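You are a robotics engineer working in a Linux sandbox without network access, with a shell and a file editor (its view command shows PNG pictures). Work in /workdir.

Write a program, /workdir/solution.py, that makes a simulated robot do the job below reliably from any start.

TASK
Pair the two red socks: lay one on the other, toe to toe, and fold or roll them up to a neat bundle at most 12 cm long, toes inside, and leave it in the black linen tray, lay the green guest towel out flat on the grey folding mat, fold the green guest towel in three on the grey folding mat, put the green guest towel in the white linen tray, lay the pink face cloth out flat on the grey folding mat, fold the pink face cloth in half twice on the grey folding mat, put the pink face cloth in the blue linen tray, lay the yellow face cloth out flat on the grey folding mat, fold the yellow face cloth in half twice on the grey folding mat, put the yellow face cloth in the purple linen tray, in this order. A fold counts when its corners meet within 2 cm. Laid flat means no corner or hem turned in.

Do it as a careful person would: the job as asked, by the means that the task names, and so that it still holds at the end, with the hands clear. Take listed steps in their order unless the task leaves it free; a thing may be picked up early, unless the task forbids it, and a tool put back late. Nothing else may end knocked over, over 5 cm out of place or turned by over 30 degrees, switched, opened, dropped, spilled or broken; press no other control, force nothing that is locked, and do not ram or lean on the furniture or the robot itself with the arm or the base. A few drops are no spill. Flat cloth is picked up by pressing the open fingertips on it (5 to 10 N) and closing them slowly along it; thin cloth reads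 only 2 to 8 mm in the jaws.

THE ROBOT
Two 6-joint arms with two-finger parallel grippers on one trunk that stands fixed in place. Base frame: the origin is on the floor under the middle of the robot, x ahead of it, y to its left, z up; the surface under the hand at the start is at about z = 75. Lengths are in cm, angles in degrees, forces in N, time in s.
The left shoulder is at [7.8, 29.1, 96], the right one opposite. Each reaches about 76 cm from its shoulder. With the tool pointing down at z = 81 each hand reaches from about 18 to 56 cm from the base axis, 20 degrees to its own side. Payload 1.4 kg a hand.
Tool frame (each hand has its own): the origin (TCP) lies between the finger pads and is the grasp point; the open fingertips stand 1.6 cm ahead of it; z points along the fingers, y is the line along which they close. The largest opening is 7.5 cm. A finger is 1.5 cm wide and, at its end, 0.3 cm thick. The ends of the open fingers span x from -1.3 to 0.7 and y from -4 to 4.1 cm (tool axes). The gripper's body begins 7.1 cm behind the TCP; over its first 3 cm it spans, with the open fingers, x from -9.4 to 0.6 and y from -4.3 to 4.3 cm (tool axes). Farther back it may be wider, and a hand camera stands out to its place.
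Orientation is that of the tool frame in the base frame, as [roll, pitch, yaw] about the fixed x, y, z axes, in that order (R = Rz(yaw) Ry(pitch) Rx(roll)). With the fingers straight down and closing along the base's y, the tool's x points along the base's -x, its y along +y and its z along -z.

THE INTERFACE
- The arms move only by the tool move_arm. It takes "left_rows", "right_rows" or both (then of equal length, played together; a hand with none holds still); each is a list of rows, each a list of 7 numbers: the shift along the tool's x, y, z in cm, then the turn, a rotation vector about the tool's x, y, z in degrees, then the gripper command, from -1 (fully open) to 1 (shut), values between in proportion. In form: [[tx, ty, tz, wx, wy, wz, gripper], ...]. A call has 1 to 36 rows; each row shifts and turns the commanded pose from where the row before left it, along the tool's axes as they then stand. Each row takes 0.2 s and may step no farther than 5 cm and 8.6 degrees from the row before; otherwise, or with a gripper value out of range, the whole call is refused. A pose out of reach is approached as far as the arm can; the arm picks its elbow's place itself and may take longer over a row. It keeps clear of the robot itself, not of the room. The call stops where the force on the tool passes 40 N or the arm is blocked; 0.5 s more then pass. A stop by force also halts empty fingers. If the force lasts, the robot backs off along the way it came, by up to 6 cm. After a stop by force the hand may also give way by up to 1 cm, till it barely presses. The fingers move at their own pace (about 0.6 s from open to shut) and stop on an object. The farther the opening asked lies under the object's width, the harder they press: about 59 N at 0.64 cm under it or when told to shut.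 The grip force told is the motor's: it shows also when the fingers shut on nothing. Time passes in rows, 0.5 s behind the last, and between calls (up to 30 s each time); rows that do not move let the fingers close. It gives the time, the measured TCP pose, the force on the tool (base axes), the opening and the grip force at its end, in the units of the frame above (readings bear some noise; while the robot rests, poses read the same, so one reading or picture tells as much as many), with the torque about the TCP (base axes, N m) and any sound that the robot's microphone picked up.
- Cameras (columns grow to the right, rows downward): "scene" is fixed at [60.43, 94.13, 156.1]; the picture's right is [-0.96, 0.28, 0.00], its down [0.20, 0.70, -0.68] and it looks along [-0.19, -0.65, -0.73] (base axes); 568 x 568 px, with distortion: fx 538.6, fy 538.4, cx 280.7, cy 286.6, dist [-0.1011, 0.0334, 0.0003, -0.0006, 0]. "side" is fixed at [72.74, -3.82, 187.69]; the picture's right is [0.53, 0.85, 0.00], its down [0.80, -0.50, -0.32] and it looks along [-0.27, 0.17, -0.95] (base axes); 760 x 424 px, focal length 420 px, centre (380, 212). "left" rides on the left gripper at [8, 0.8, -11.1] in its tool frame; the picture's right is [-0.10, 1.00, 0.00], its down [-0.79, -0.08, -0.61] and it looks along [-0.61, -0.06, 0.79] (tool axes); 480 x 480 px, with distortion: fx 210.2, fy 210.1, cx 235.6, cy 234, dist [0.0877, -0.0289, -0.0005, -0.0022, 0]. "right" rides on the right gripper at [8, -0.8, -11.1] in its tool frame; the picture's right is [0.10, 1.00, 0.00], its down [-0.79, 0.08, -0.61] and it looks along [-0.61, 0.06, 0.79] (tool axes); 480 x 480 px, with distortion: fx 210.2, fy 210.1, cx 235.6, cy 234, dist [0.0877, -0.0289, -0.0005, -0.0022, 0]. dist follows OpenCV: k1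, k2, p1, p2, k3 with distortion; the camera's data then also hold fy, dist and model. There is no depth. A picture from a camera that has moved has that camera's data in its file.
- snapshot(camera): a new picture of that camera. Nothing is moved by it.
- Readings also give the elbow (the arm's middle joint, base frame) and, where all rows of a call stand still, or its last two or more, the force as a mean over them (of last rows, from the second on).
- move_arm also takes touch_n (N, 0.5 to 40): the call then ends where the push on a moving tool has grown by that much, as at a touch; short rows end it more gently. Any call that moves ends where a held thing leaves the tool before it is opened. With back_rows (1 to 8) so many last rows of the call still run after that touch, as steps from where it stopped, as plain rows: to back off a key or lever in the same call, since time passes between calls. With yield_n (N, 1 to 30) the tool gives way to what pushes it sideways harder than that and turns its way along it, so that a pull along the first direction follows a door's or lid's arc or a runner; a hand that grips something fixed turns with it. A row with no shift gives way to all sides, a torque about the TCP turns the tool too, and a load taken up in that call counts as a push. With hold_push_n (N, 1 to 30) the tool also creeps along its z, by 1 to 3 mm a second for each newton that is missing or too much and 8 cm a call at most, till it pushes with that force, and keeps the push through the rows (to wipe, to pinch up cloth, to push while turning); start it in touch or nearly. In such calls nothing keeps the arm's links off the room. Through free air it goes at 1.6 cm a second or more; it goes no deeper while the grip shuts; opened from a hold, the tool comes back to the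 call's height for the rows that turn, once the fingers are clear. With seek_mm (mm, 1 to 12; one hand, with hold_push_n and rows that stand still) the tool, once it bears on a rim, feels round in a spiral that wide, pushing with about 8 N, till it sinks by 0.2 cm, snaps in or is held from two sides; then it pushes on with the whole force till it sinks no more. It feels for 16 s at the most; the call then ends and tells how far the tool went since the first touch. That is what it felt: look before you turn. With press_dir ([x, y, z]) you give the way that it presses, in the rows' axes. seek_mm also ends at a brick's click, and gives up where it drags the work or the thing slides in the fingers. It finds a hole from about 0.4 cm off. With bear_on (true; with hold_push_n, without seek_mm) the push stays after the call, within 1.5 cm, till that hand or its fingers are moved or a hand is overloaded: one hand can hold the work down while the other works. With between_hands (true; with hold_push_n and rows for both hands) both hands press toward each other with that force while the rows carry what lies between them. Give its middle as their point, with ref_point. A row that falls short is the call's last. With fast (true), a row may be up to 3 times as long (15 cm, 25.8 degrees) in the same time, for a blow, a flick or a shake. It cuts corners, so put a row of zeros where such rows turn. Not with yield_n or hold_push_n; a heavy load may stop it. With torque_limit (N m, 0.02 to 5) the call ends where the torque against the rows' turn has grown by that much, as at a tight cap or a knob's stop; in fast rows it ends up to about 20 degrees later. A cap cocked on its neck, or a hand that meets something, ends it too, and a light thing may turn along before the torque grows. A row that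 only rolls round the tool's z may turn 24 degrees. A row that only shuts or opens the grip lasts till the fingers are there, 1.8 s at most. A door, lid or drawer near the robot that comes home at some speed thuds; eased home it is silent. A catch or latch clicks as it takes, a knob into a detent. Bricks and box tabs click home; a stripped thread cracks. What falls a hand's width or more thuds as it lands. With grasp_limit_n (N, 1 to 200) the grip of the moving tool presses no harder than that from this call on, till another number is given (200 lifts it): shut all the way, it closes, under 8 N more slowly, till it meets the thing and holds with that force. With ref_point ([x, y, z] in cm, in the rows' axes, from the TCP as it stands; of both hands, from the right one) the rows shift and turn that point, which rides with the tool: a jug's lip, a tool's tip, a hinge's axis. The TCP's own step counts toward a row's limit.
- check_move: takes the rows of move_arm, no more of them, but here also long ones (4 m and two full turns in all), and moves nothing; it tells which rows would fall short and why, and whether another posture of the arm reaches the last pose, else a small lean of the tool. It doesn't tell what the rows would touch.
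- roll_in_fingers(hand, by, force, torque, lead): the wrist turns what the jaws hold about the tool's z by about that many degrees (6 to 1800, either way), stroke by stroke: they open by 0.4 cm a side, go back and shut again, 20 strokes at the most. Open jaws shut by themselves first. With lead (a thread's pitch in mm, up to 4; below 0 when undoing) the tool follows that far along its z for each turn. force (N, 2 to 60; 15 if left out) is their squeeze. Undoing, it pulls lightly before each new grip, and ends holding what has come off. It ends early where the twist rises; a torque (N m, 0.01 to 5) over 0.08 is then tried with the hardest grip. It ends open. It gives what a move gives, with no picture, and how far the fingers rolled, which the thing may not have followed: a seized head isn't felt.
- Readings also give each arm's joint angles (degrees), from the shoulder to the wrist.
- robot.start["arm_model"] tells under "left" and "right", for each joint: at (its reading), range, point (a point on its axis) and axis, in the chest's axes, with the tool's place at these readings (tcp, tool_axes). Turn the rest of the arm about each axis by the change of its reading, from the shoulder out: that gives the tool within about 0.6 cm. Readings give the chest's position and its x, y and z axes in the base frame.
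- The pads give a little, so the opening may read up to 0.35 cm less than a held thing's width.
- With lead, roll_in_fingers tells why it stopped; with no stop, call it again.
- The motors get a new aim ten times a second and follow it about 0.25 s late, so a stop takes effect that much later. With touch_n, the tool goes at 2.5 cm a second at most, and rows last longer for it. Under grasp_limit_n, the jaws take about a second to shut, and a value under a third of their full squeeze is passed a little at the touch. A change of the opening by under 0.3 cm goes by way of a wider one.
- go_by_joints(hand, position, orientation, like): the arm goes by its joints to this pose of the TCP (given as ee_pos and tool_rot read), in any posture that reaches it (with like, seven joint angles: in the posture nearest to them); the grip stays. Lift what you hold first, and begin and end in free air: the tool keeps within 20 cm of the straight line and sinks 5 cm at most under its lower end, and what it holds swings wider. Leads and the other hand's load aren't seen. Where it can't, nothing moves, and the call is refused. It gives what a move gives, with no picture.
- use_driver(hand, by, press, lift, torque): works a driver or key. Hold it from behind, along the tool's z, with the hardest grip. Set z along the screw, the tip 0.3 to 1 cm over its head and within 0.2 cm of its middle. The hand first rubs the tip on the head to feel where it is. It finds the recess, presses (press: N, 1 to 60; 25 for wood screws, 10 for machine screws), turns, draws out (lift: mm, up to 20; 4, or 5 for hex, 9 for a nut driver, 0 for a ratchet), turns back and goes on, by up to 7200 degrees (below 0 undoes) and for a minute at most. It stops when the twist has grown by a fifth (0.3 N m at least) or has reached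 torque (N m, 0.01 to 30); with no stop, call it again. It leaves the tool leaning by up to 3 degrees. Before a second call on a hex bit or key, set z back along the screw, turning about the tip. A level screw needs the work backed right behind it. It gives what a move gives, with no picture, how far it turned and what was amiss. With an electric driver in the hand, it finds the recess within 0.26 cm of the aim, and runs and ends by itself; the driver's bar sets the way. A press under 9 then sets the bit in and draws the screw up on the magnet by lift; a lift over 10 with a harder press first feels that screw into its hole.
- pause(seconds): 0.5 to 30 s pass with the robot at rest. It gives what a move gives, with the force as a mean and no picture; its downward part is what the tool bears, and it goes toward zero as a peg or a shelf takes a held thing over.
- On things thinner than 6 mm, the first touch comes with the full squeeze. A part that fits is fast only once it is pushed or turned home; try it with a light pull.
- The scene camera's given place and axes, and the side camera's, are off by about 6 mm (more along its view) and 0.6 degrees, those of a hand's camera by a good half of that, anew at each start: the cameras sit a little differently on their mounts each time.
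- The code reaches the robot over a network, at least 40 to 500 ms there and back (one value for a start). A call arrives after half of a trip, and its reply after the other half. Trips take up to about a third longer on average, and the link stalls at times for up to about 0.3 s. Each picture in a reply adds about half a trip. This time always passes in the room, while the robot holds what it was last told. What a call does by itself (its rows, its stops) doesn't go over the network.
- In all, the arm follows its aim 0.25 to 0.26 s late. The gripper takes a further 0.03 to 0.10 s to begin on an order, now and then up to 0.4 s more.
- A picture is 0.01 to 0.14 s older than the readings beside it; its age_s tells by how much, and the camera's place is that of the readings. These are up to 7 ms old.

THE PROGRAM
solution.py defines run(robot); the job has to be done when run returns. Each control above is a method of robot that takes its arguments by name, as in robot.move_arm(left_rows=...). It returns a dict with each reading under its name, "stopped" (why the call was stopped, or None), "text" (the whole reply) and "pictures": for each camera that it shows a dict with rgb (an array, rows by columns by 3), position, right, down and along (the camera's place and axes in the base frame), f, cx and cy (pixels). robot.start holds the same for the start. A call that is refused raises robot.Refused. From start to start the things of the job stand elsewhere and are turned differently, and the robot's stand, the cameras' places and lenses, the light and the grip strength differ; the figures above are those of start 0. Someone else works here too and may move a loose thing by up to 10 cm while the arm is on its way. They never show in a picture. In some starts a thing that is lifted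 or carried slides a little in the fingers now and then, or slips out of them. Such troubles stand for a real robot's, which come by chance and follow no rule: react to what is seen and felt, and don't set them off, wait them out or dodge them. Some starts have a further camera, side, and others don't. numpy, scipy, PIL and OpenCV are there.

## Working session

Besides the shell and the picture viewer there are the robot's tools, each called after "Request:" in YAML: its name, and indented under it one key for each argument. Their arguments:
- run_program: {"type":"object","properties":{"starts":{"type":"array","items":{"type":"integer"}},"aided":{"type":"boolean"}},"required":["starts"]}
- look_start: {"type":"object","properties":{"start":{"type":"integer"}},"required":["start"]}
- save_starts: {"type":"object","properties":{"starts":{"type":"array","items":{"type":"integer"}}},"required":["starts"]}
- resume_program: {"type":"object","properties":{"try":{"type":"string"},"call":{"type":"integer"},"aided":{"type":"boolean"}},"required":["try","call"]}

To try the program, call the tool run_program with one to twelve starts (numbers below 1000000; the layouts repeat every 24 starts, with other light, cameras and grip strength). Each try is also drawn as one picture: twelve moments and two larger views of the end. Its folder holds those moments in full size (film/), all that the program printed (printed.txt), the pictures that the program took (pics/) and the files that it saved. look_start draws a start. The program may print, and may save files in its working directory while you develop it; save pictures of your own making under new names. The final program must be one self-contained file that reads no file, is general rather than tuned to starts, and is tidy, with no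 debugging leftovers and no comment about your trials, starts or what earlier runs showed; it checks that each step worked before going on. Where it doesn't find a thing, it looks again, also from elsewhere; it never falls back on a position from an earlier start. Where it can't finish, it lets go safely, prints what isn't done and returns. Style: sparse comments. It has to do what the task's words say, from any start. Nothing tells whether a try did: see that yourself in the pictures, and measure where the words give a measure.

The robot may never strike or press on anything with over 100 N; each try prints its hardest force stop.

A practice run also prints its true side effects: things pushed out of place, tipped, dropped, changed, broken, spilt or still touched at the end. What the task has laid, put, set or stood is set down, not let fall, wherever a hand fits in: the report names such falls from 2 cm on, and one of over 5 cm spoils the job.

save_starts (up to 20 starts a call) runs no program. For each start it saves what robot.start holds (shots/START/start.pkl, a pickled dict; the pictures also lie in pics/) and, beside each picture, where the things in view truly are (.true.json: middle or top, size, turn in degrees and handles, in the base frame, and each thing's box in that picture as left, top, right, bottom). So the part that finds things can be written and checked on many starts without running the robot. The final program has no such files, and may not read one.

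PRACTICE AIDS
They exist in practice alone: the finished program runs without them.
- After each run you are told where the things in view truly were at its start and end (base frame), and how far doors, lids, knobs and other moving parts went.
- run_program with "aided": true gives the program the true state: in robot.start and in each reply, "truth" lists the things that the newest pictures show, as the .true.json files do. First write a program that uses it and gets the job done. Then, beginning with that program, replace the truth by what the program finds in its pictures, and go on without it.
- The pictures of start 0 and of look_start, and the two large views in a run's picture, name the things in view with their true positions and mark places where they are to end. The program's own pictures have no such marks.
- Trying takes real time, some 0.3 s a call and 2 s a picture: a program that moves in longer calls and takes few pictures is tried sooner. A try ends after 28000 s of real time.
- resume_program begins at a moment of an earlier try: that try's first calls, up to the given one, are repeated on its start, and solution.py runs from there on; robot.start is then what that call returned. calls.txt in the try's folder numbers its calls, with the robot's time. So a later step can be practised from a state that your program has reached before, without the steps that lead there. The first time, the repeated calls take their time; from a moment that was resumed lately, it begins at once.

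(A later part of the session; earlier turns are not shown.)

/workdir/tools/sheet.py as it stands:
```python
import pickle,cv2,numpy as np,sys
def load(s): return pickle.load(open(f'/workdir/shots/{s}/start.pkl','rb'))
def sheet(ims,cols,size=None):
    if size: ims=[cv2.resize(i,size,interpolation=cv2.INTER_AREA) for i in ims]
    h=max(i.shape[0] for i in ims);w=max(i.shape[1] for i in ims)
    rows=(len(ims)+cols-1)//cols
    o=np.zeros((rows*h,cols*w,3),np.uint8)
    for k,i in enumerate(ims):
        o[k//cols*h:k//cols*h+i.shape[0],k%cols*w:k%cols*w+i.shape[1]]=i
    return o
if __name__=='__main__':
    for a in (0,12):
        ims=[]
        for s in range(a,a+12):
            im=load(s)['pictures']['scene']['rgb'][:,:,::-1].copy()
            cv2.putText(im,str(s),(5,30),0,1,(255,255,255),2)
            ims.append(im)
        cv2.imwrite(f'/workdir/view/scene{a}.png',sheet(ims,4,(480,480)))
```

View /workdir/view/scene0.png

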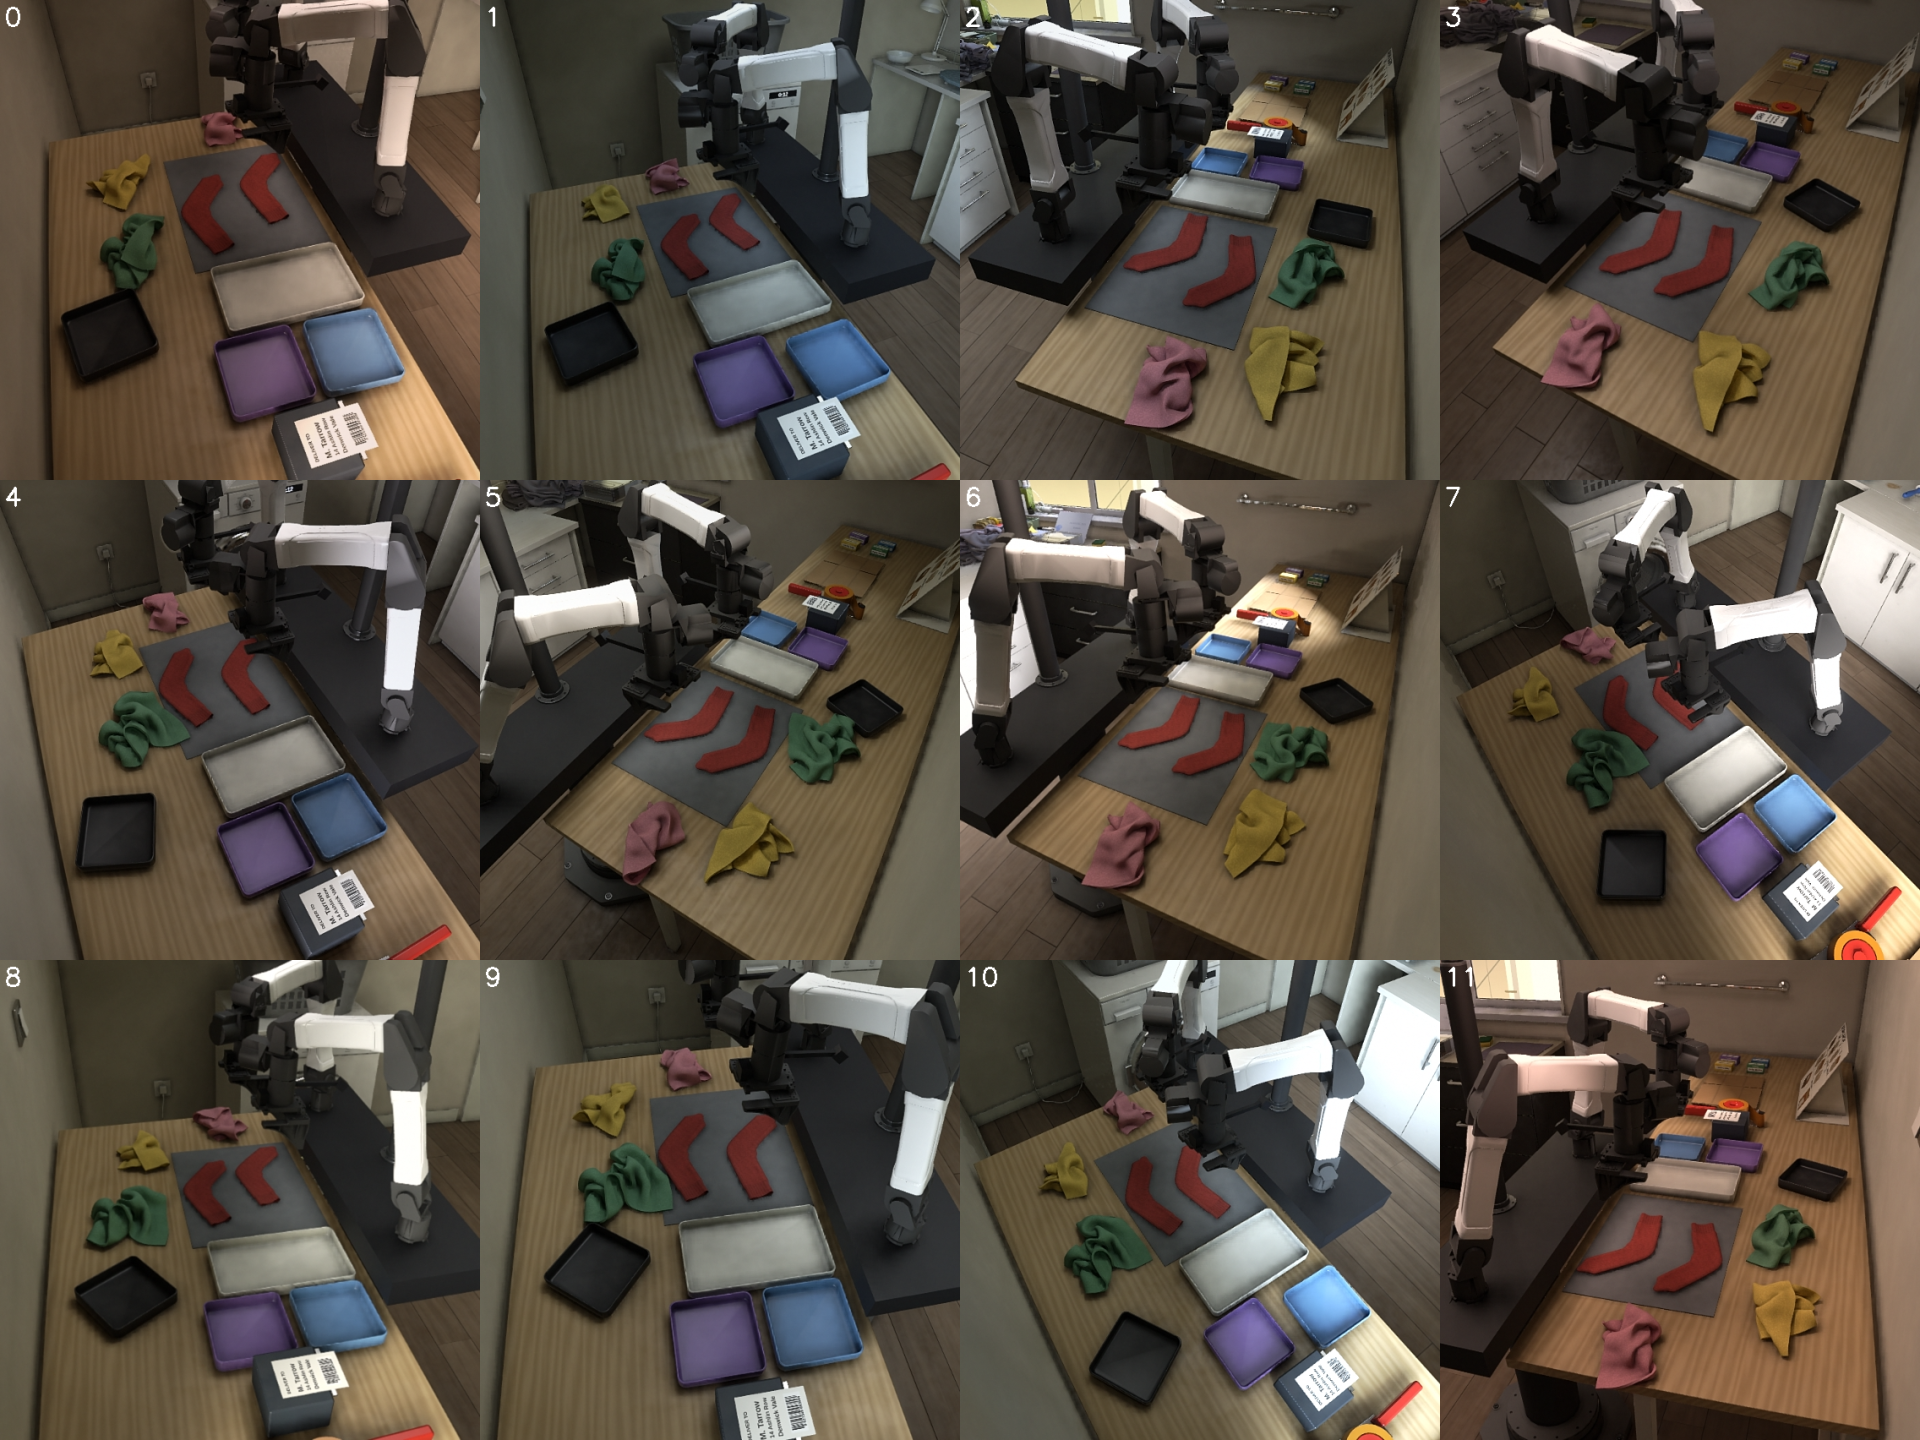

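View /workdir/view/scene12.png

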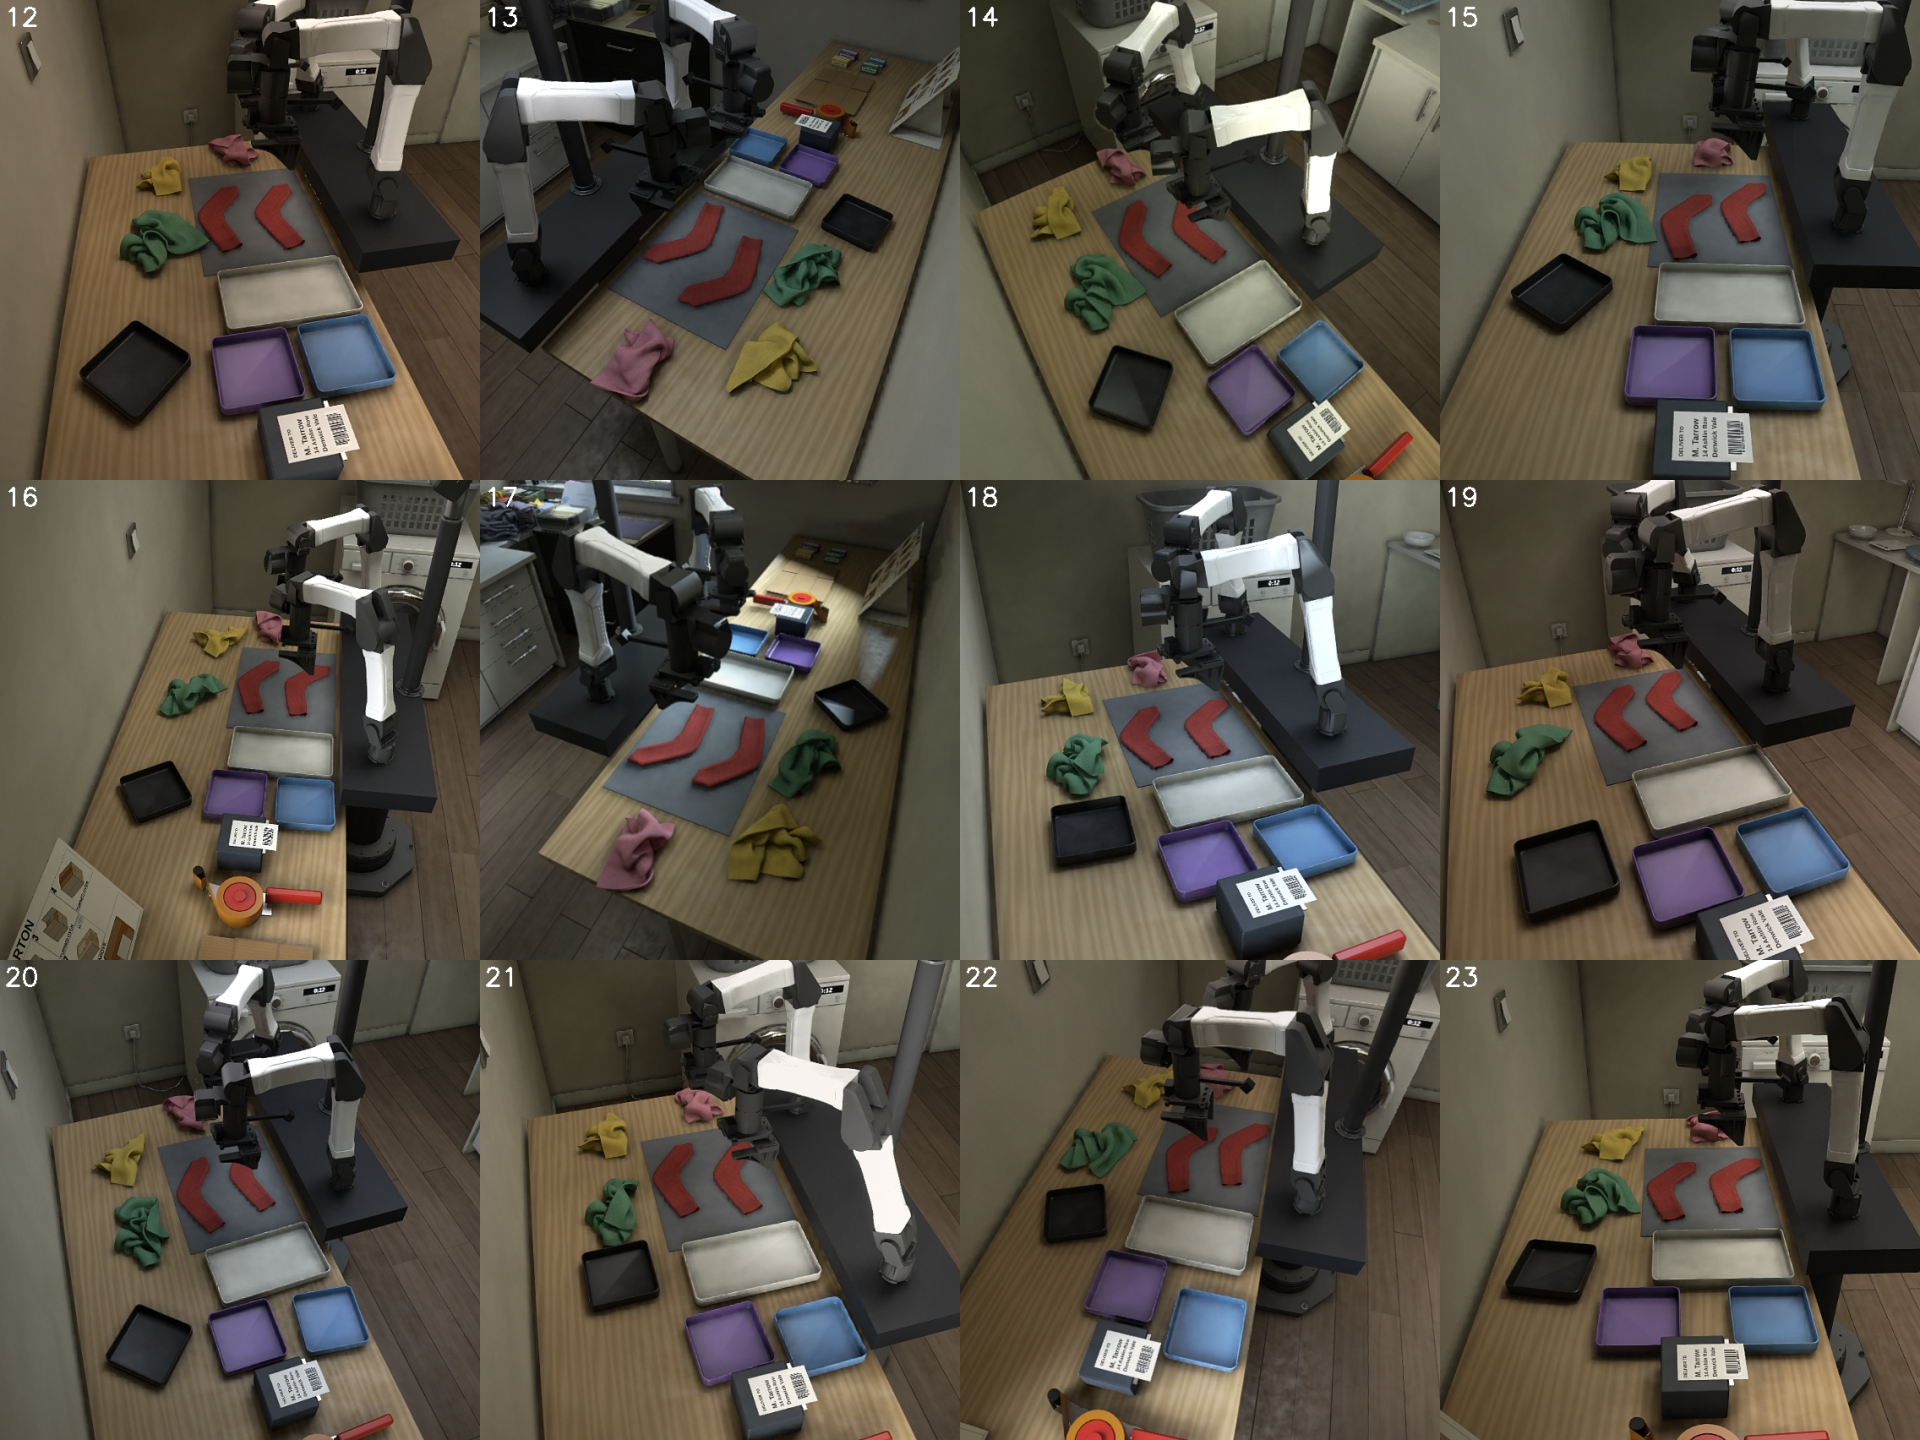

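```bash
cd /workdir; python3 - <<'E'
import json,numpy as np,sys,cv2
sys.path.insert(0,'tools')
from sheet import *
for s in range(40):
    T={}
    for c in ('side','scene'):
        t=json.load(open(f'shots/{s}/pics/000_{c}.true.json'))['things']
        k=0
        for x in t:
            n=x['name']
            if n=='red sock': n+=str(k);k+=1
            T[n]=x
    def p(n):
        x=T.get(n)
        if not x: return '-'
        c=x.get('centre',x.get('top'))
        return f"({c[0]:.0f},{c[1]:.0f}"+(f",{x['yaw']:.0f})" if 'yaw' in x else ')')
    print(s,'mat',p('grey folding mat'),'S',p('red sock0'),p('red sock1'),'G',p('green guest towel'),'P',p('pink face cloth'),'Y',p('yellow face cloth'),'blk',p('linen sock'),'w',p('linen towel'),'bl',p('linen pink'),'pu',p('linen yellow'),T['grey folding mat']['size'],T['grey folding mat']['top'][2])
ims=[]
for s in range(12):
    im=load(s)['pictures']['side']['rgb'][:,:,::-1].copy()
    cv2.putText(im,str(s),(5,30),0,1,(255,255,255),2)
    ims.append(im)
cv2.imwrite('view/side0.png',sheet(ims,3,(640,357)))
E
```

```text
0 mat (34,7,90) S (26,4) (44,10) G (63,19) P (31,-25) Y (63,-7) blk (71,40,102) w (33,39,-90) bl (26,57,-94) pu (44,56,-90) [43.0, 34.0] 75.3
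1 mat (34,2,90) S (26,-2) (42,5) G (60,11) P (38,-31) Y (60,-23) blk (71,32,-168) w (32,33,-88) bl (24,54,-87) pu (44,51,-90) [43.0, 34.0] 75.3
2 mat (34,-18,90) S (28,-13) (43,-18) G (62,-12) P (42,-50) Y (60,-40) blk (67,10,88) w (33,14,-90) bl (26,31,-90) pu (45,32,-87) [43.0, 34.0] 75.3
3 mat (34,-18,90) S (28,-18) (43,-18) G (64,-12) P (32,-51) Y (60,-43) blk (64,17,68) w (33,14,-90) bl (26,31,-90) pu (44,31,-90) [43.0, 34.0] 75.3
4 mat (34,-8,90) S (26,-7) (44,-9) G (60,0) P (39,-41) Y (58,-28) blk (71,26,-108) w (33,24,-90) bl (26,41,-90) pu (44,42,-91) [43.0, 34.0] 75.3
5 mat (34,17,90) S (27,19) (42,19) G (61,29) P (39,-16) Y (57,-5) blk (66,48,157) w (33,49,-90) bl (25,67,-93) pu (44,66,-90) [43.0, 34.0] 75.3
6 mat (34,2,90) S (27,6) (43,5) G (62,10) P (39,-31) Y (62,-16) blk (68,37,50) w (32,33,-89) bl (26,51,-90) pu (44,52,-91) [43.0, 34.0] 75.3
7 mat (34,-8,90) S (27,-9) (43,-12) G (58,-1) P (39,-41) Y (63,-32) blk (66,28,-37) w (33,23,-91) bl (25,42,-91) pu (44,41,-90) [43.0, 34.0] 75.3
8 mat (34,-8,90) S (28,-14) (43,-8) G (65,0) P (34,-41) Y (58,-29) blk (67,27,122) w (33,24,-90) bl (26,41,-90) pu (44,41,-90) [43.0, 34.0] 75.3
9 mat (34,-8,90) S (27,-5) (44,-7) G (60,1) P (40,-40) Y (62,-26) blk (65,23,-129) w (33,24,-90) bl (26,41,-90) pu (44,41,-90) [43.0, 34.0] 75.3
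10 mat (34,2,90) S (28,5) (43,2) G (63,11) P (33,-31) Y (60,-18) blk (68,40,-150) w (33,34,-90) bl (24,55,-92) pu (45,52,-89) [43.0, 34.0] 75.3
11 mat (34,7,90) S (26,5) (43,4) G (62,17) P (37,-27) Y (64,-10) blk (69,47,-20) w (33,39,-90) bl (26,56,-90) pu (44,57,-91) [43.0, 34.0] 75.3
12 mat (34,12,90) S (28,14) (43,12) G (62,20) P (35,-20) Y (59,-11) blk (67,57,-135) w (33,44,-90) bl (26,61,-90) pu (44,61,-90) [43.0, 34.0] 75.3
13 mat (34,2,90) S (25,6) (41,-1) G (59,10) P (36,-32) Y (61,-16) blk (65,34,-98) w (33,34,-90) bl (24,53,-89) pu (43,52,-91) [43.0, 34.0] 75.3
14 mat (34,2,90) S (27,3) (43,-2) G (62,8) P (35,-30) Y (61,-23) blk (66,36,130) w (33,34,-90) bl (24,56,-87) pu (43,52,-87) [43.0, 34.0] 75.3
15 mat (34,12,90) S (26,10) (42,16) G (62,18) P (34,-21) Y (58,-8) blk (68,44,-123) w (33,44,-90) bl (26,61,-90) pu (44,61,-90) [43.0, 34.0] 75.3
16 mat (34,-8,90) S (28,-9) (43,-8) G (64,1) P (42,-40) Y (60,-31) blk (66,43,124) w (33,24,-90) bl (25,42,-88) pu (44,41,-90) [43.0, 34.0] 75.3
17 mat (34,-28,90) S (27,-28) (44,-27) G (62,-22) P (34,-60) Y (61,-47) blk (68,3,-131) w (33,4,-90) bl (26,21,-90) pu (45,22,-91) [43.0, 34.0] 75.3
18 mat (34,2,90) S (27,4) (44,4) G (62,12) P (34,-31) Y (60,-21) blk (63,36,-4) w (33,34,-90) bl (24,53,-87) pu (44,51,-90) [43.0, 34.0] 75.3
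19 mat (34,17,90) S (27,12) (42,15) G (67,25) P (31,-16) Y (57,-4) blk (63,58,-178) w (31,48,-91) bl (24,68,-91) pu (43,66,-91) [43.0, 34.0] 75.3
20 mat (34,12,90) S (26,11) (43,14) G (62,22) P (38,-21) Y (62,-5) blk (67,56,-131) w (32,43,-88) bl (23,64,83) pu (44,61,-90) [43.0, 34.0] 75.3
21 mat (34,-18,90) S (28,-18) (44,-21) G (62,-12) P (31,-51) Y (60,-42) blk (64,9,-88) w (33,13,-90) bl (25,36,91) pu (44,32,-87) [43.0, 34.0] 75.3
22 mat (34,7,90) S (26,6) (40,11) G (68,15) P (41,-26) Y (60,-16) blk (64,39,113) w (33,39,-90) bl (24,62,90) pu (44,56,-90) [43.0, 34.0] 75.3
23 mat (34,2,90) S (27,1) (43,3) G (62,9) P (32,-30) Y (60,-21) blk (69,37,-100) w (33,34,-90) bl (25,53,-91) pu (50,52,0) [43.0, 34.0] 75.3
24 mat (34,7,90) S (26,4) (44,10) G (63,19) P (31,-25) Y (63,-7) blk (71,40,102) w (33,39,-90) bl (26,57,-94) pu (44,56,-90) [43.0, 34.0] 75.3
25 mat (34,2,90) S (26,-2) (42,5) G (60,11) P (38,-31) Y (60,-23) blk (71,32,-168) w (32,33,-88) bl (24,54,-87) pu (44,51,-90) [43.0, 34.0] 75.3
26 mat (34,-18,90) S (28,-13) (43,-18) G (62,-12) P (42,-50) Y (60,-40) blk (67,10,88) w (33,14,-90) bl (26,31,-90) pu (45,32,-87) [43.0, 34.0] 75.3
27 mat (34,-18,90) S (28,-18) (43,-18) G (64,-12) P (32,-51) Y (60,-43) blk (64,17,68) w (33,14,-90) bl (26,31,-90) pu (44,31,-90) [43.0, 34.0] 75.3
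28 mat (34,-8,90) S (26,-7) (44,-9) G (60,0) P (39,-41) Y (58,-28) blk (71,26,-108) w (33,24,-90) bl (26,41,-90) pu (44,42,-91) [43.0, 34.0] 75.3
29 mat (34,17,90) S (27,19) (42,19) G (61,29) P (39,-16) Y (57,-5) blk (66,48,157) w (33,49,-90) bl (25,67,-93) pu (44,66,-90) [43.0, 34.0] 75.3
30 mat (34,2,90) S (27,6) (43,5) G (62,10) P (39,-31) Y (62,-16) blk (68,37,50) w (32,33,-89) bl (26,51,-90) pu (44,52,-91) [43.0, 34.0] 75.3
31 mat (34,-8,90) S (27,-9) (43,-12) G (58,-1) P (39,-41) Y (63,-32) blk (66,28,-37) w (33,23,-91) bl (25,42,-91) pu (44,41,-90) [43.0, 34.0] 75.3
32 mat (34,-8,90) S (28,-14) (43,-8) G (65,0) P (34,-41) Y (58,-29) blk (67,27,122) w (33,24,-90) bl (26,41,-90) pu (44,41,-90) [43.0, 34.0] 75.3
33 mat (34,-8,90) S (27,-5) (44,-7) G (60,1) P (40,-40) Y (62,-26) blk (65,23,-129) w (33,24,-90) bl (26,41,-90) pu (44,41,-90) [43.0, 34.0] 75.3
34 mat (34,2,90) S (28,5) (43,2) G (63,11) P (33,-31) Y (60,-18) blk (68,40,-150) w (33,34,-90) bl (24,55,-92) pu (45,52,-89) [43.0, 34.0] 75.3
35 mat (34,7,90) S (26,5) (43,4) G (62,17) P (37,-27) Y (64,-10) blk (69,47,-20) w (33,39,-90) bl (26,56,-90) pu (44,57,-91) [43.0, 34.0] 75.3
36 mat (34,12,90) S (28,14) (43,12) G (62,20) P (35,-20) Y (59,-11) blk (67,57,-135) w (33,44,-90) bl (26,61,-90) pu (44,61,-90) [43.0, 34.0] 75.3
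37 mat (34,2,90) S (25,6) (41,-1) G (59,10) P (36,-32) Y (61,-16) blk (65,34,-98) w (33,34,-90) bl (24,53,-89) pu (43,52,-91) [43.0, 34.0] 75.3
38 mat (34,2,90) S (27,3) (43,-2) G (62,8) P (35,-30) Y (61,-23) blk (66,36,130) w (33,34,-90) bl (24,56,-87) pu (43,52,-87) [43.0, 34.0] 75.3
39 mat (34,12,90) S (26,10) (42,17) G (61,18) P (34,-21) Y (58,-8) blk (68,44,-123) w (33,44,-90) bl (25,62,-90) pu (44,61,-90) [43.0, 34.0] 75.3
```

View /workdir/view/side0.png

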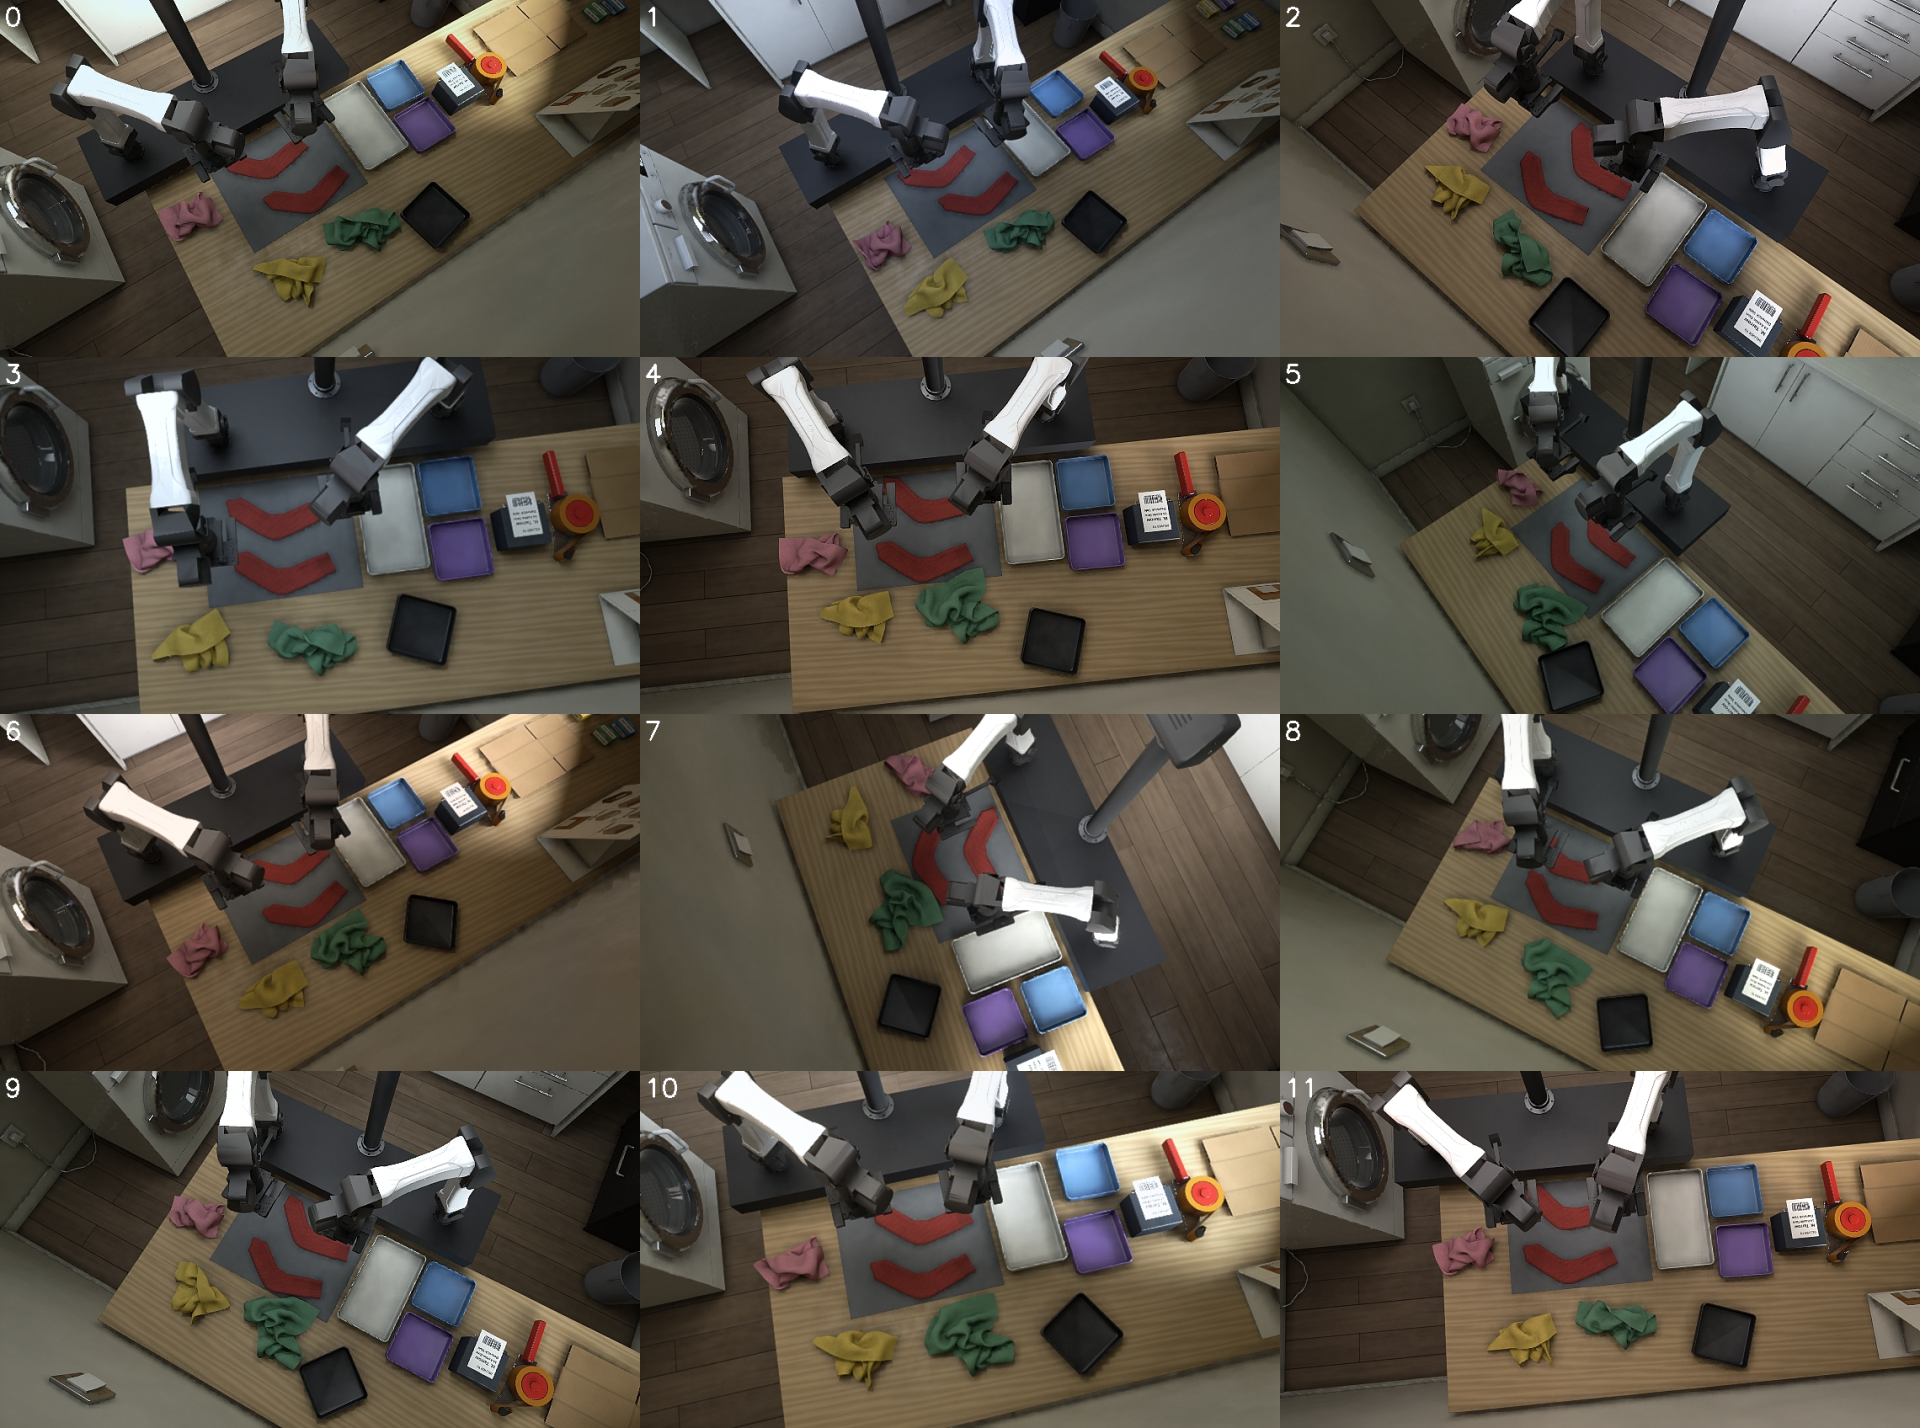

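```bash
cd /workdir; cat > solution.py <<'E'
import numpy as np, time, os, pickle, sys
def run(robot):
    print(os.getcwd(), sys.version, os.cpu_count(), os.path.exists('/workdir/tools'))
    print([a for a in dir(robot) if not a.startswith('_')])
    t=time.time()
    def show(tag,r):
        print(tag,'real',round(time.time()-t,1),r['time_s'],r['left_ee_pos'],r['left_tool_rot'],r['left_contact_force'],r['left_finger_gap'],r['stopped'],list(r['pictures']))
    r=robot.move_arm(left_rows=[[0,0,0,0,0,0,-1]]); show('zero',r); print(r['text']); print(r.keys())
    for i in range(2):
        r=robot.move_arm(left_rows=[[0,0,0,0,0,0,-1]]); show('zero',r)
    r=robot.move_arm(left_rows=[[-2,0,0,0,0,0,-1]]*5); show('x+10',r)
    r=robot.move_arm(left_rows=[[0,0,0,0,0,0,-1]]); show('zero',r)
    r=robot.move_arm(left_rows=[[0,0,0,0,0,0,-1]]); show('zero',r)
    r=robot.move_arm(left_rows=[[2,0,0,0,0,0,-1]]*5); show('x-10',r)
    r=robot.move_arm(left_rows=[[0,0,0,0,0,0,-1]]); show('zero',r)
    r=robot.move_arm(left_rows=[[0,0,3,0,0,0,-1]]*6); show('z-18',r)
    r=robot.move_arm(left_rows=[[0,0,0,0,0,0,-1]]); show('zero',r)
    r=robot.snapshot(camera='left'); print(r['text'],r.keys()); print('real',time.time()-t)
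    r=robot.snapshot(camera='scene'); print('real',time.time()-t)
    r=robot.move_arm(left_rows=[[0,0,0.5,0,0,0,-1]]*14,touch_n=5); show('touch',r); print(r['text'])
    r=robot.move_arm(left_rows=[[0,0,0,0,0,0,-1]]); show('zero',r)
    r=robot.move_arm(left_rows=[[0,0,0,0,0,0,g] for g in np.linspace(-1,1,12)],hold_push_n=7); show('pinch',r); print(r['text'])
    r=robot.snapshot(camera='left')
    r=robot.move_arm(left_rows=[[0,0,-2,0,0,0,1]]*10); show('lift',r); print(r['text'])
    r=robot.snapshot(camera='left')
    r=robot.snapshot(camera='scene')
    print(r.get('truth'))
    r=robot.pause(seconds=10); show('pause',r)
    print(robot.check_move(left_rows=[[-50,0,0,0,0,0,1]])['text'])
E
```

```text
(no output)
```

Request:
run_program:
  starts: [0]
  aided: true

```text
start 0: the program ran to its end; ended at 43 s after 21 calls; force stops 0; side effects: wash sock0 is still touched; picture: runs/003_start0/film.png
truly, at the start (base frame, cm): linen sock top [71.2, 40.1, 75.4], turned 102.0 degrees; red sock middle [26.3, 3.8, 75.7], its own corners (two of the hem, then the upper outer ends) [[18.8, -8.7, 75.8], [32.4, 1.3, 75.8], [29.8, 18.6, 75.8], [24.3, 17.4, 76.0]], the middle of its top edge [25.0, 1.2, 75.4], 100% lying open; red sock middle [43.6, 9.7, 75.7], its own corners (two of the hem, then the upper outer ends) [[37.6, -3.5, 75.8], [50.0, 7.9, 75.8], [45.6, 24.8, 75.8], [40.2, 23.1, 76.0]], the middle of its top edge [42.7, 7.0, 75.4], 100% lying open; green guest towel middle [63.0, 19.0, 77.6], its own corners [[64.6, 26.9, 75.3], [71.3, 18.8, 75.7], [54.6, 8.6, 75.4], [66.5, 24.7, 80.6]], 22% lying open; grey folding mat top [34.0, 7.2, 75.3], turned 90.0 degrees; linen towel top [33.0, 38.7, 75.4], turned -90.0 degrees; pink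 face cloth middle [30.8, -25.2, 77.0], its own corners [[24.7, -19.0, 76.2], [28.1, -26.4, 75.3], [23.2, -33.8, 75.7], [28.0, -17.8, 75.8]], 31% lying open; linen pink top [26.0, 57.1, 75.4], turned -94.0 degrees; yellow face cloth middle [63.2, -6.9, 76.8], its own corners [[72.9, -8.3, 77.5], [67.7, -13.6, 75.3], [55.5, -17.0, 77.1], [69.3, -1.5, 75.3]], 31% lying open; linen yellow top [44.0, 56.4, 75.4], turned -90.0 degrees; white linen tray middle [33.0, 38.7, 76.5], turned -90.0 degrees
truly, at the end (base frame, cm): linen sock top [71.2, 40.1, 75.4], turned 102.0 degrees; red sock middle [27.9, 13.8, 85.7], its own corners (two of the hem, then the upper outer ends) [[24.8, 6.0, 75.4], [33.1, 16.3, 84.0], [29.8, 16.0, 95.3], [26.4, 19.0, 95.8]], the middle of its top edge [26.8, 13.4, 83.2], 36% lying open; red sock middle [43.6, 9.7, 75.7], its own corners (two of the hem, then the upper outer ends) [[37.6, -3.5, 75.8], [50.0, 7.9, 75.8], [45.6, 24.8, 75.8], [40.2, 23.1, 76.0]], the middle of its top edge [42.7, 7.0, 75.4], 100% lying open; green guest towel middle [63.0, 19.0, 77.6], its own corners [[64.6, 26.9, 75.3], [71.3, 18.8, 75.7], [54.6, 8.6, 75.4], [66.5, 24.7, 80.6]], 22% lying open; grey folding mat top [34.0, 7.2, 75.3], turned 90.0 degrees; linen towel top [33.0, 38.7, 75.4], turned -90.0 degrees; pink face cloth middle [30.8, -25.2, 77.0], its own corners [[24.7, -19.0, 76.2], [28.1, -26.4, 75.3], [23.2, -33.8, 75.7], [28.0, -17.8, 75.8]], 31% lying open; linen pink top [26.0, 57.1, 75.4], turned -94.0 degrees; yellow face cloth middle [63.2, -6.9, 76.8], its own corners [[72.9, -8.3, 77.5], [67.7, -13.6, 75.3], [55.5, -17.0, 77.1], [69.3, -1.5, 75.3]], 31% lying open; linen yellow top [44.0, 56.4, 75.4], turned -90.0 degrees; white linen tray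 middle [33.0, 38.7, 76.5], turned -90.0 degrees
 [11.75, -24.54, 122.06]
left joints allow a turn about the tool's z of: [150.0, -90.0]
chest position: [-0.01, -0.01, 96.0]
chest axes: [[1.0, 0.0, 0.0], [0.0, 1.0, 0.0], [0.0, 0.0, 1.0]]
[{'name': 'linen sock', 'top': [71.2, 40.1, 75.4], 'size': [15.4, 15.4], 'yaw': 102.0}, {'name': 'red sock', 'centre': [27.9, 13.7, 85.7], 'corners': [[22.8, 8.5, 77.4], [25.2, 6.1, 75.4], [33.2, 16.7, 85.4], [26.4, 19.0, 95.8]], 'top_z': 97.4, 'own_corners': [[24.8, 6.0, 75.4], [33.1, 16.3, 84.0], [29.8, 16.0, 95.3], [26.4, 19.0, 95.8]], 'lies_open': 0.36, 'neck': [26.8, 13.4, 83.1]}, {'name': 'red sock', 'centre': [43.6, 9.7, 75.7], 'corners': [[37.3, -3.3, 75.8], [41.9, -3.0, 75.9], [45.6, 24.8, 75.8], [40.2, 23.1, 76.0]], 'top_z': 76.5, 'own_corners': [[37.6, -3.5, 75.8], [50.0, 7.9, 75.8], [45.6, 24.8, 75.8], [40.2, 23.1, 76.0]], 'lies_open': 1.0, 'neck': [42.7, 7.0, 75.4]}, {'name': 'green guest towel', 'centre': [63.0, 19.0, 77.6], 'corners': [[54.6, 8.6, 75.4], [60.7, 6.6, 75.6], [68.6, 28.4, 76.4], [64.1, 30.1, 76.1]], 'top_z': 82.5, 'own_corners': [[64.6, 26.9, 75.3], [71.3, 18.8, 75.7], [54.6, 8.6, 75.4], [66.5, 24.7, 80.6]], 'lies_open': 0.22}, {'name': 'grey folding mat', 'top': [34.0, 7.2, 75.3], 'size': [43.0, 34.0], 'yaw': 90.0}, {'name': 'linen towel', 'top': [33.0, 38.7, 75.4], 'size': [16.6, 29.4], 'yaw': -90.0}, {'name': 'pink face cloth', 'centre': [30.8, -25.2, 77.0], 'corners': [[23.2, -33.8, 75.7], [33.9, -33.5, 76.4], [36.3, -17.5, 75.3], [24.7, -19.0, 76.2]], 'top_z': 81.1, 'own_corners': [[24.7, -19.0, 76.2], [28.1, -26.4, 75.3], [23.2, -33.8, 75.7], [28.0, -17.8, 75.8]], 'lies_open': 0.31}, {'name': 'linen pink', 'top': [26.0, 57.1, 75.4], 'size': [15.2, 15.2], 'yaw': -94.0}, {'name': 'yellow face cloth', 'centre':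 [63.2, -6.9, 76.8], 'corners': [[54.7, -15.9, 76.4], [55.5, -17.0, 77.1], [72.9, -8.3, 77.5], [63.8, 3.3, 75.5]], 'top_z': 80.6, 'own_corners': [[72.9, -8.3, 77.5], [67.7, -13.6, 75.3], [55.5, -17.0, 77.1], [69.3, -1.5, 75.3]], 'lies_open': 0.31}, {'name': 'linen yellow', 'top': [44.0, 56.4, 75.4], 'size': [15.2, 15.2], 'yaw': -90.0}, {'name': 'white linen tray', 'centre': [33.0, 38.7, 76.5], 'size': [17.2, 30.0, 3.0], 'yaw': -90.0, 'tilt': 0, 'foot_top_z': [75.0, 78.0]}]
pause real 138.4 42.9 [29.29, 15.97, 96.68] [-179.2, 0.0, -180.0] [0.3, 0.0, -0.8] 0.34 None []
left hand would fall short: row 1 (row 1: joint 4 at its end (1 is at the shoulder); short by 35.2 cm and 0.0 degrees; no clear posture reaches the last pose from here)
```

```bash
cd /workdir; ls
```

```text
pics
runs
shots
solution.py
start0
tools
view
```

```bash
cd /workdir/runs/003_start0; ls . pics film | head -120; cut -c1-400 printed.txt | grep -v "^right\|^chest\|^\[{" | head -120; cat calls.txt | cut -c1-200
```

```text
.:
calls.txt
film
film.png
pics
printed.txt
solution.py

film:
00_0s.png
01_5s.png
02_5s.png
03_10s.png
04_15s.png
05_15s.png
06_27s.png
07_27s.png
08_32s.png
09_43s.png
10_43s.png
11_43s.png

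pics:
000_left.json
000_left.png
000_right.json
000_right.png
000_scene.json
000_scene.png
000_side.json
000_side.png
013_left.json
013_left.png
014_scene.json
014_scene.png
019_left.json
019_left.png
021_left.json
021_left.png
022_scene.json
022_scene.png
/workdir/runs/003_start0 3.13.15 (main, Aug  5 2026, 12:25:43) [GCC 15.3.0] 2 True
['Refused', 'start']
zero real 1.6 0.9 [29.13, 16.2, 99.47] [-179.8, -0.1, 179.8] [0.5, -0.1, 1.0] 7.51 None []
time_s: 0.9
left_ee_pos: [29.13, 16.2, 99.47]
left_tool_rot: [-179.8, -0.1, 179.8]
left_contact_force: [0.5, -0.1, 1.0]
left_mean force: [-0.16, -0.03, -0.08]
left_wrist_torque: [-0.05, 0.03, 0.0]
left_finger_gap: 7.51
left_gripper_force: 0.0
left_joint angles: [26.5, 7.9, 0.0, 92.8, 79.3, 89.8, 26.3]
left_elbow: [10.86, 27.55, 122.08]
left joints allow a turn about the tool's z of: [150.0, -90.0]
dict_keys(['stopped', 'text', 'time_s', 'left_ee_pos', 'left_tool_rot', 'left_contact_force', 'left_mean force', 'left_wrist_torque', 'left_finger_gap', 'left_gripper_force', 'left_joint angles', 'left_elbow', 'right_ee_pos', 'right_tool_rot', 'right_contact_force', 'right_mean force', 'right_wrist_torque', 'right_finger_gap', 'right_gripper_force', 'right_joint angles', 'right_elbow', "left joint
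zero real 3.3 2.1 [29.13, 16.2, 99.47] [-179.8, -0.1, 179.8] [0.3, 0.6, 0.2] 7.51 None []
zero real 5.3 3.2 [29.13, 16.2, 99.47] [-179.8, -0.1, 179.8] [-0.4, -0.5, -0.1] 7.51 None []
x+10 real 7.7 5.1 [39.13, 16.07, 99.44] [-179.9, -0.1, 179.9] [-1.8, 0.3, -0.8] 7.51 None []
zero real 9.9 6.2 [39.15, 16.05, 99.47] [-179.8, 0.0, 180.0] [-1.5, 0.8, -1.1] 7.51 None []
zero real 11.5 7.3 [39.16, 16.05, 99.47] [-179.8, 0.0, 180.0] [-1.3, 0.0, -0.1] 7.51 None []
x-10 real 14.2 9.2 [29.03, 16.22, 99.45] [-179.9, -0.2, 179.7] [1.2, -0.3, 0.8] 7.51 None []
zero real 15.8 10.3 [29.02, 16.23, 99.44] [-179.9, -0.3, 179.7] [0.2, -0.6, 0.8] 7.51 None []
z-18 real 18.9 12.4 [29.11, 16.24, 81.57] [-179.8, 0.0, 179.8] [0.6, -0.7, 0.7] 7.51 None []
zero real 20.2 13.5 [29.09, 16.22, 81.57] [-179.8, 0.0, 179.8] [0.9, 0.4, 1.1] 7.51 None []
taken dict_keys(['stopped', 'text', 'taken', 'truth', 'pictures'])
real 21.636730194091797
real 23.48836374282837
touch real 29.8 17.8 [29.13, 16.11, 77.2] [-179.7, -0.3, 179.8] [0.5, -0.7, 2.5] 7.51 stopped in row 11 (left hand): the force on the tool changed by as much as was asked; the commanded pose now lies on the row's line, as far along as the tool got []
time_s: 17.8
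left_ee_pos: [29.13, 16.11, 77.2]
left_tool_rot: [-179.7, -0.3, 179.8]
left_contact_force: [0.5, -0.7, 2.5]
left_wrist_torque: [-0.06, 0.0, 0.0]
left_finger_gap: 7.51
left_gripper_force: 0.1
left_joint angles: [26.6, 26.3, 0.0, 124.6, 29.2, 89.6, 26.4]
left_elbow: [18.38, 23.97, 119.86]
left joints allow a turn about the tool's z of: [150.0, -90.0]
stopped in row 11 (left hand): the force on the tool changed by as much as was asked; the commanded pose now lies on the row's line, as far along as the tool got
zero real 34.0 18.9 [29.13, 16.11, 77.19] [-179.7, -0.3, 179.8] [0.1, 0.4, 1.8] 7.51 None []
pinch real 76.2 27.3 [29.15, 15.22, 77.05] [-177.2, -0.4, -179.8] [0.4, -1.2, 7.5] 0.56 None []
time_s: 27.3
left_ee_pos: [29.15, 15.22, 77.05]
left_tool_rot: [-177.2, -0.4, -179.8]
left_contact_force: [0.4, -1.2, 7.5]
left_mean force: [0.54, -1.57, 7.48]
left_wrist_torque: [-0.05, 0.01, 0.02]
left_finger_gap: 0.56
left_gripper_force: 8.1
left_joint angles: [26.7, 26.6, 0.0, 124.7, 27.8, 87.3, 26.9]
left_elbow: [18.22, 23.84, 119.6]
left joints allow a turn about the tool's z of: [150.0, -90.0]
lift real 94.6 30.8 [29.2, 15.99, 96.57] [-179.3, -0.2, 179.9] [-0.9, 0.2, -0.7] 0.34 None []
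time_s: 30.8
left_ee_pos: [29.2, 15.99, 96.57]
left_tool_rot: [-179.3, -0.2, 179.9]
left_contact_force: [-0.9, 0.2, -0.7]
left_wrist_torque: [-0.04, 0.02, 0.03]
left_finger_gap: 0.34
left_gripper_force: 59.2
left_joint angles: [26.6, 8.1, 0.0, 99.2, 72.5, 89.3, 26.5]
left_elbow: [11.07, 27.39, 122.24]
left joints allow a turn about the tool's z of: [150.0, -90.0]
pause real 138.4 42.9 [29.29, 15.97, 96.68] [-179.2, 0.0, -180.0] [0.3, 0.0, -0.8] 0.34 None []
left hand would fall short: row 1 (row 1: joint 4 at its end (1 is at the shoulder); short by 35.2 cm and 0.0 degrees; no clear posture reaches the last pose from here)
1 0.9 s move_arm
2 2.1 s move_arm
3 3.2 s move_arm
4 5.1 s move_arm
5 6.2 s move_arm
6 7.3 s move_arm
7 9.2 s move_arm
8 10.3 s move_arm
9 12.4 s move_arm
10 13.5 s move_arm
11 13.9 s snapshot
12 14.5 s snapshot
13 17.8 s move_arm
14 18.9 s move_arm
15 27.3 s move_arm
16 27.7 s snapshot
17 30.8 s move_arm
18 31.2 s snapshot
19 31.8 s snapshot
20 42.9 s pause
21 43.3 s check_move
```

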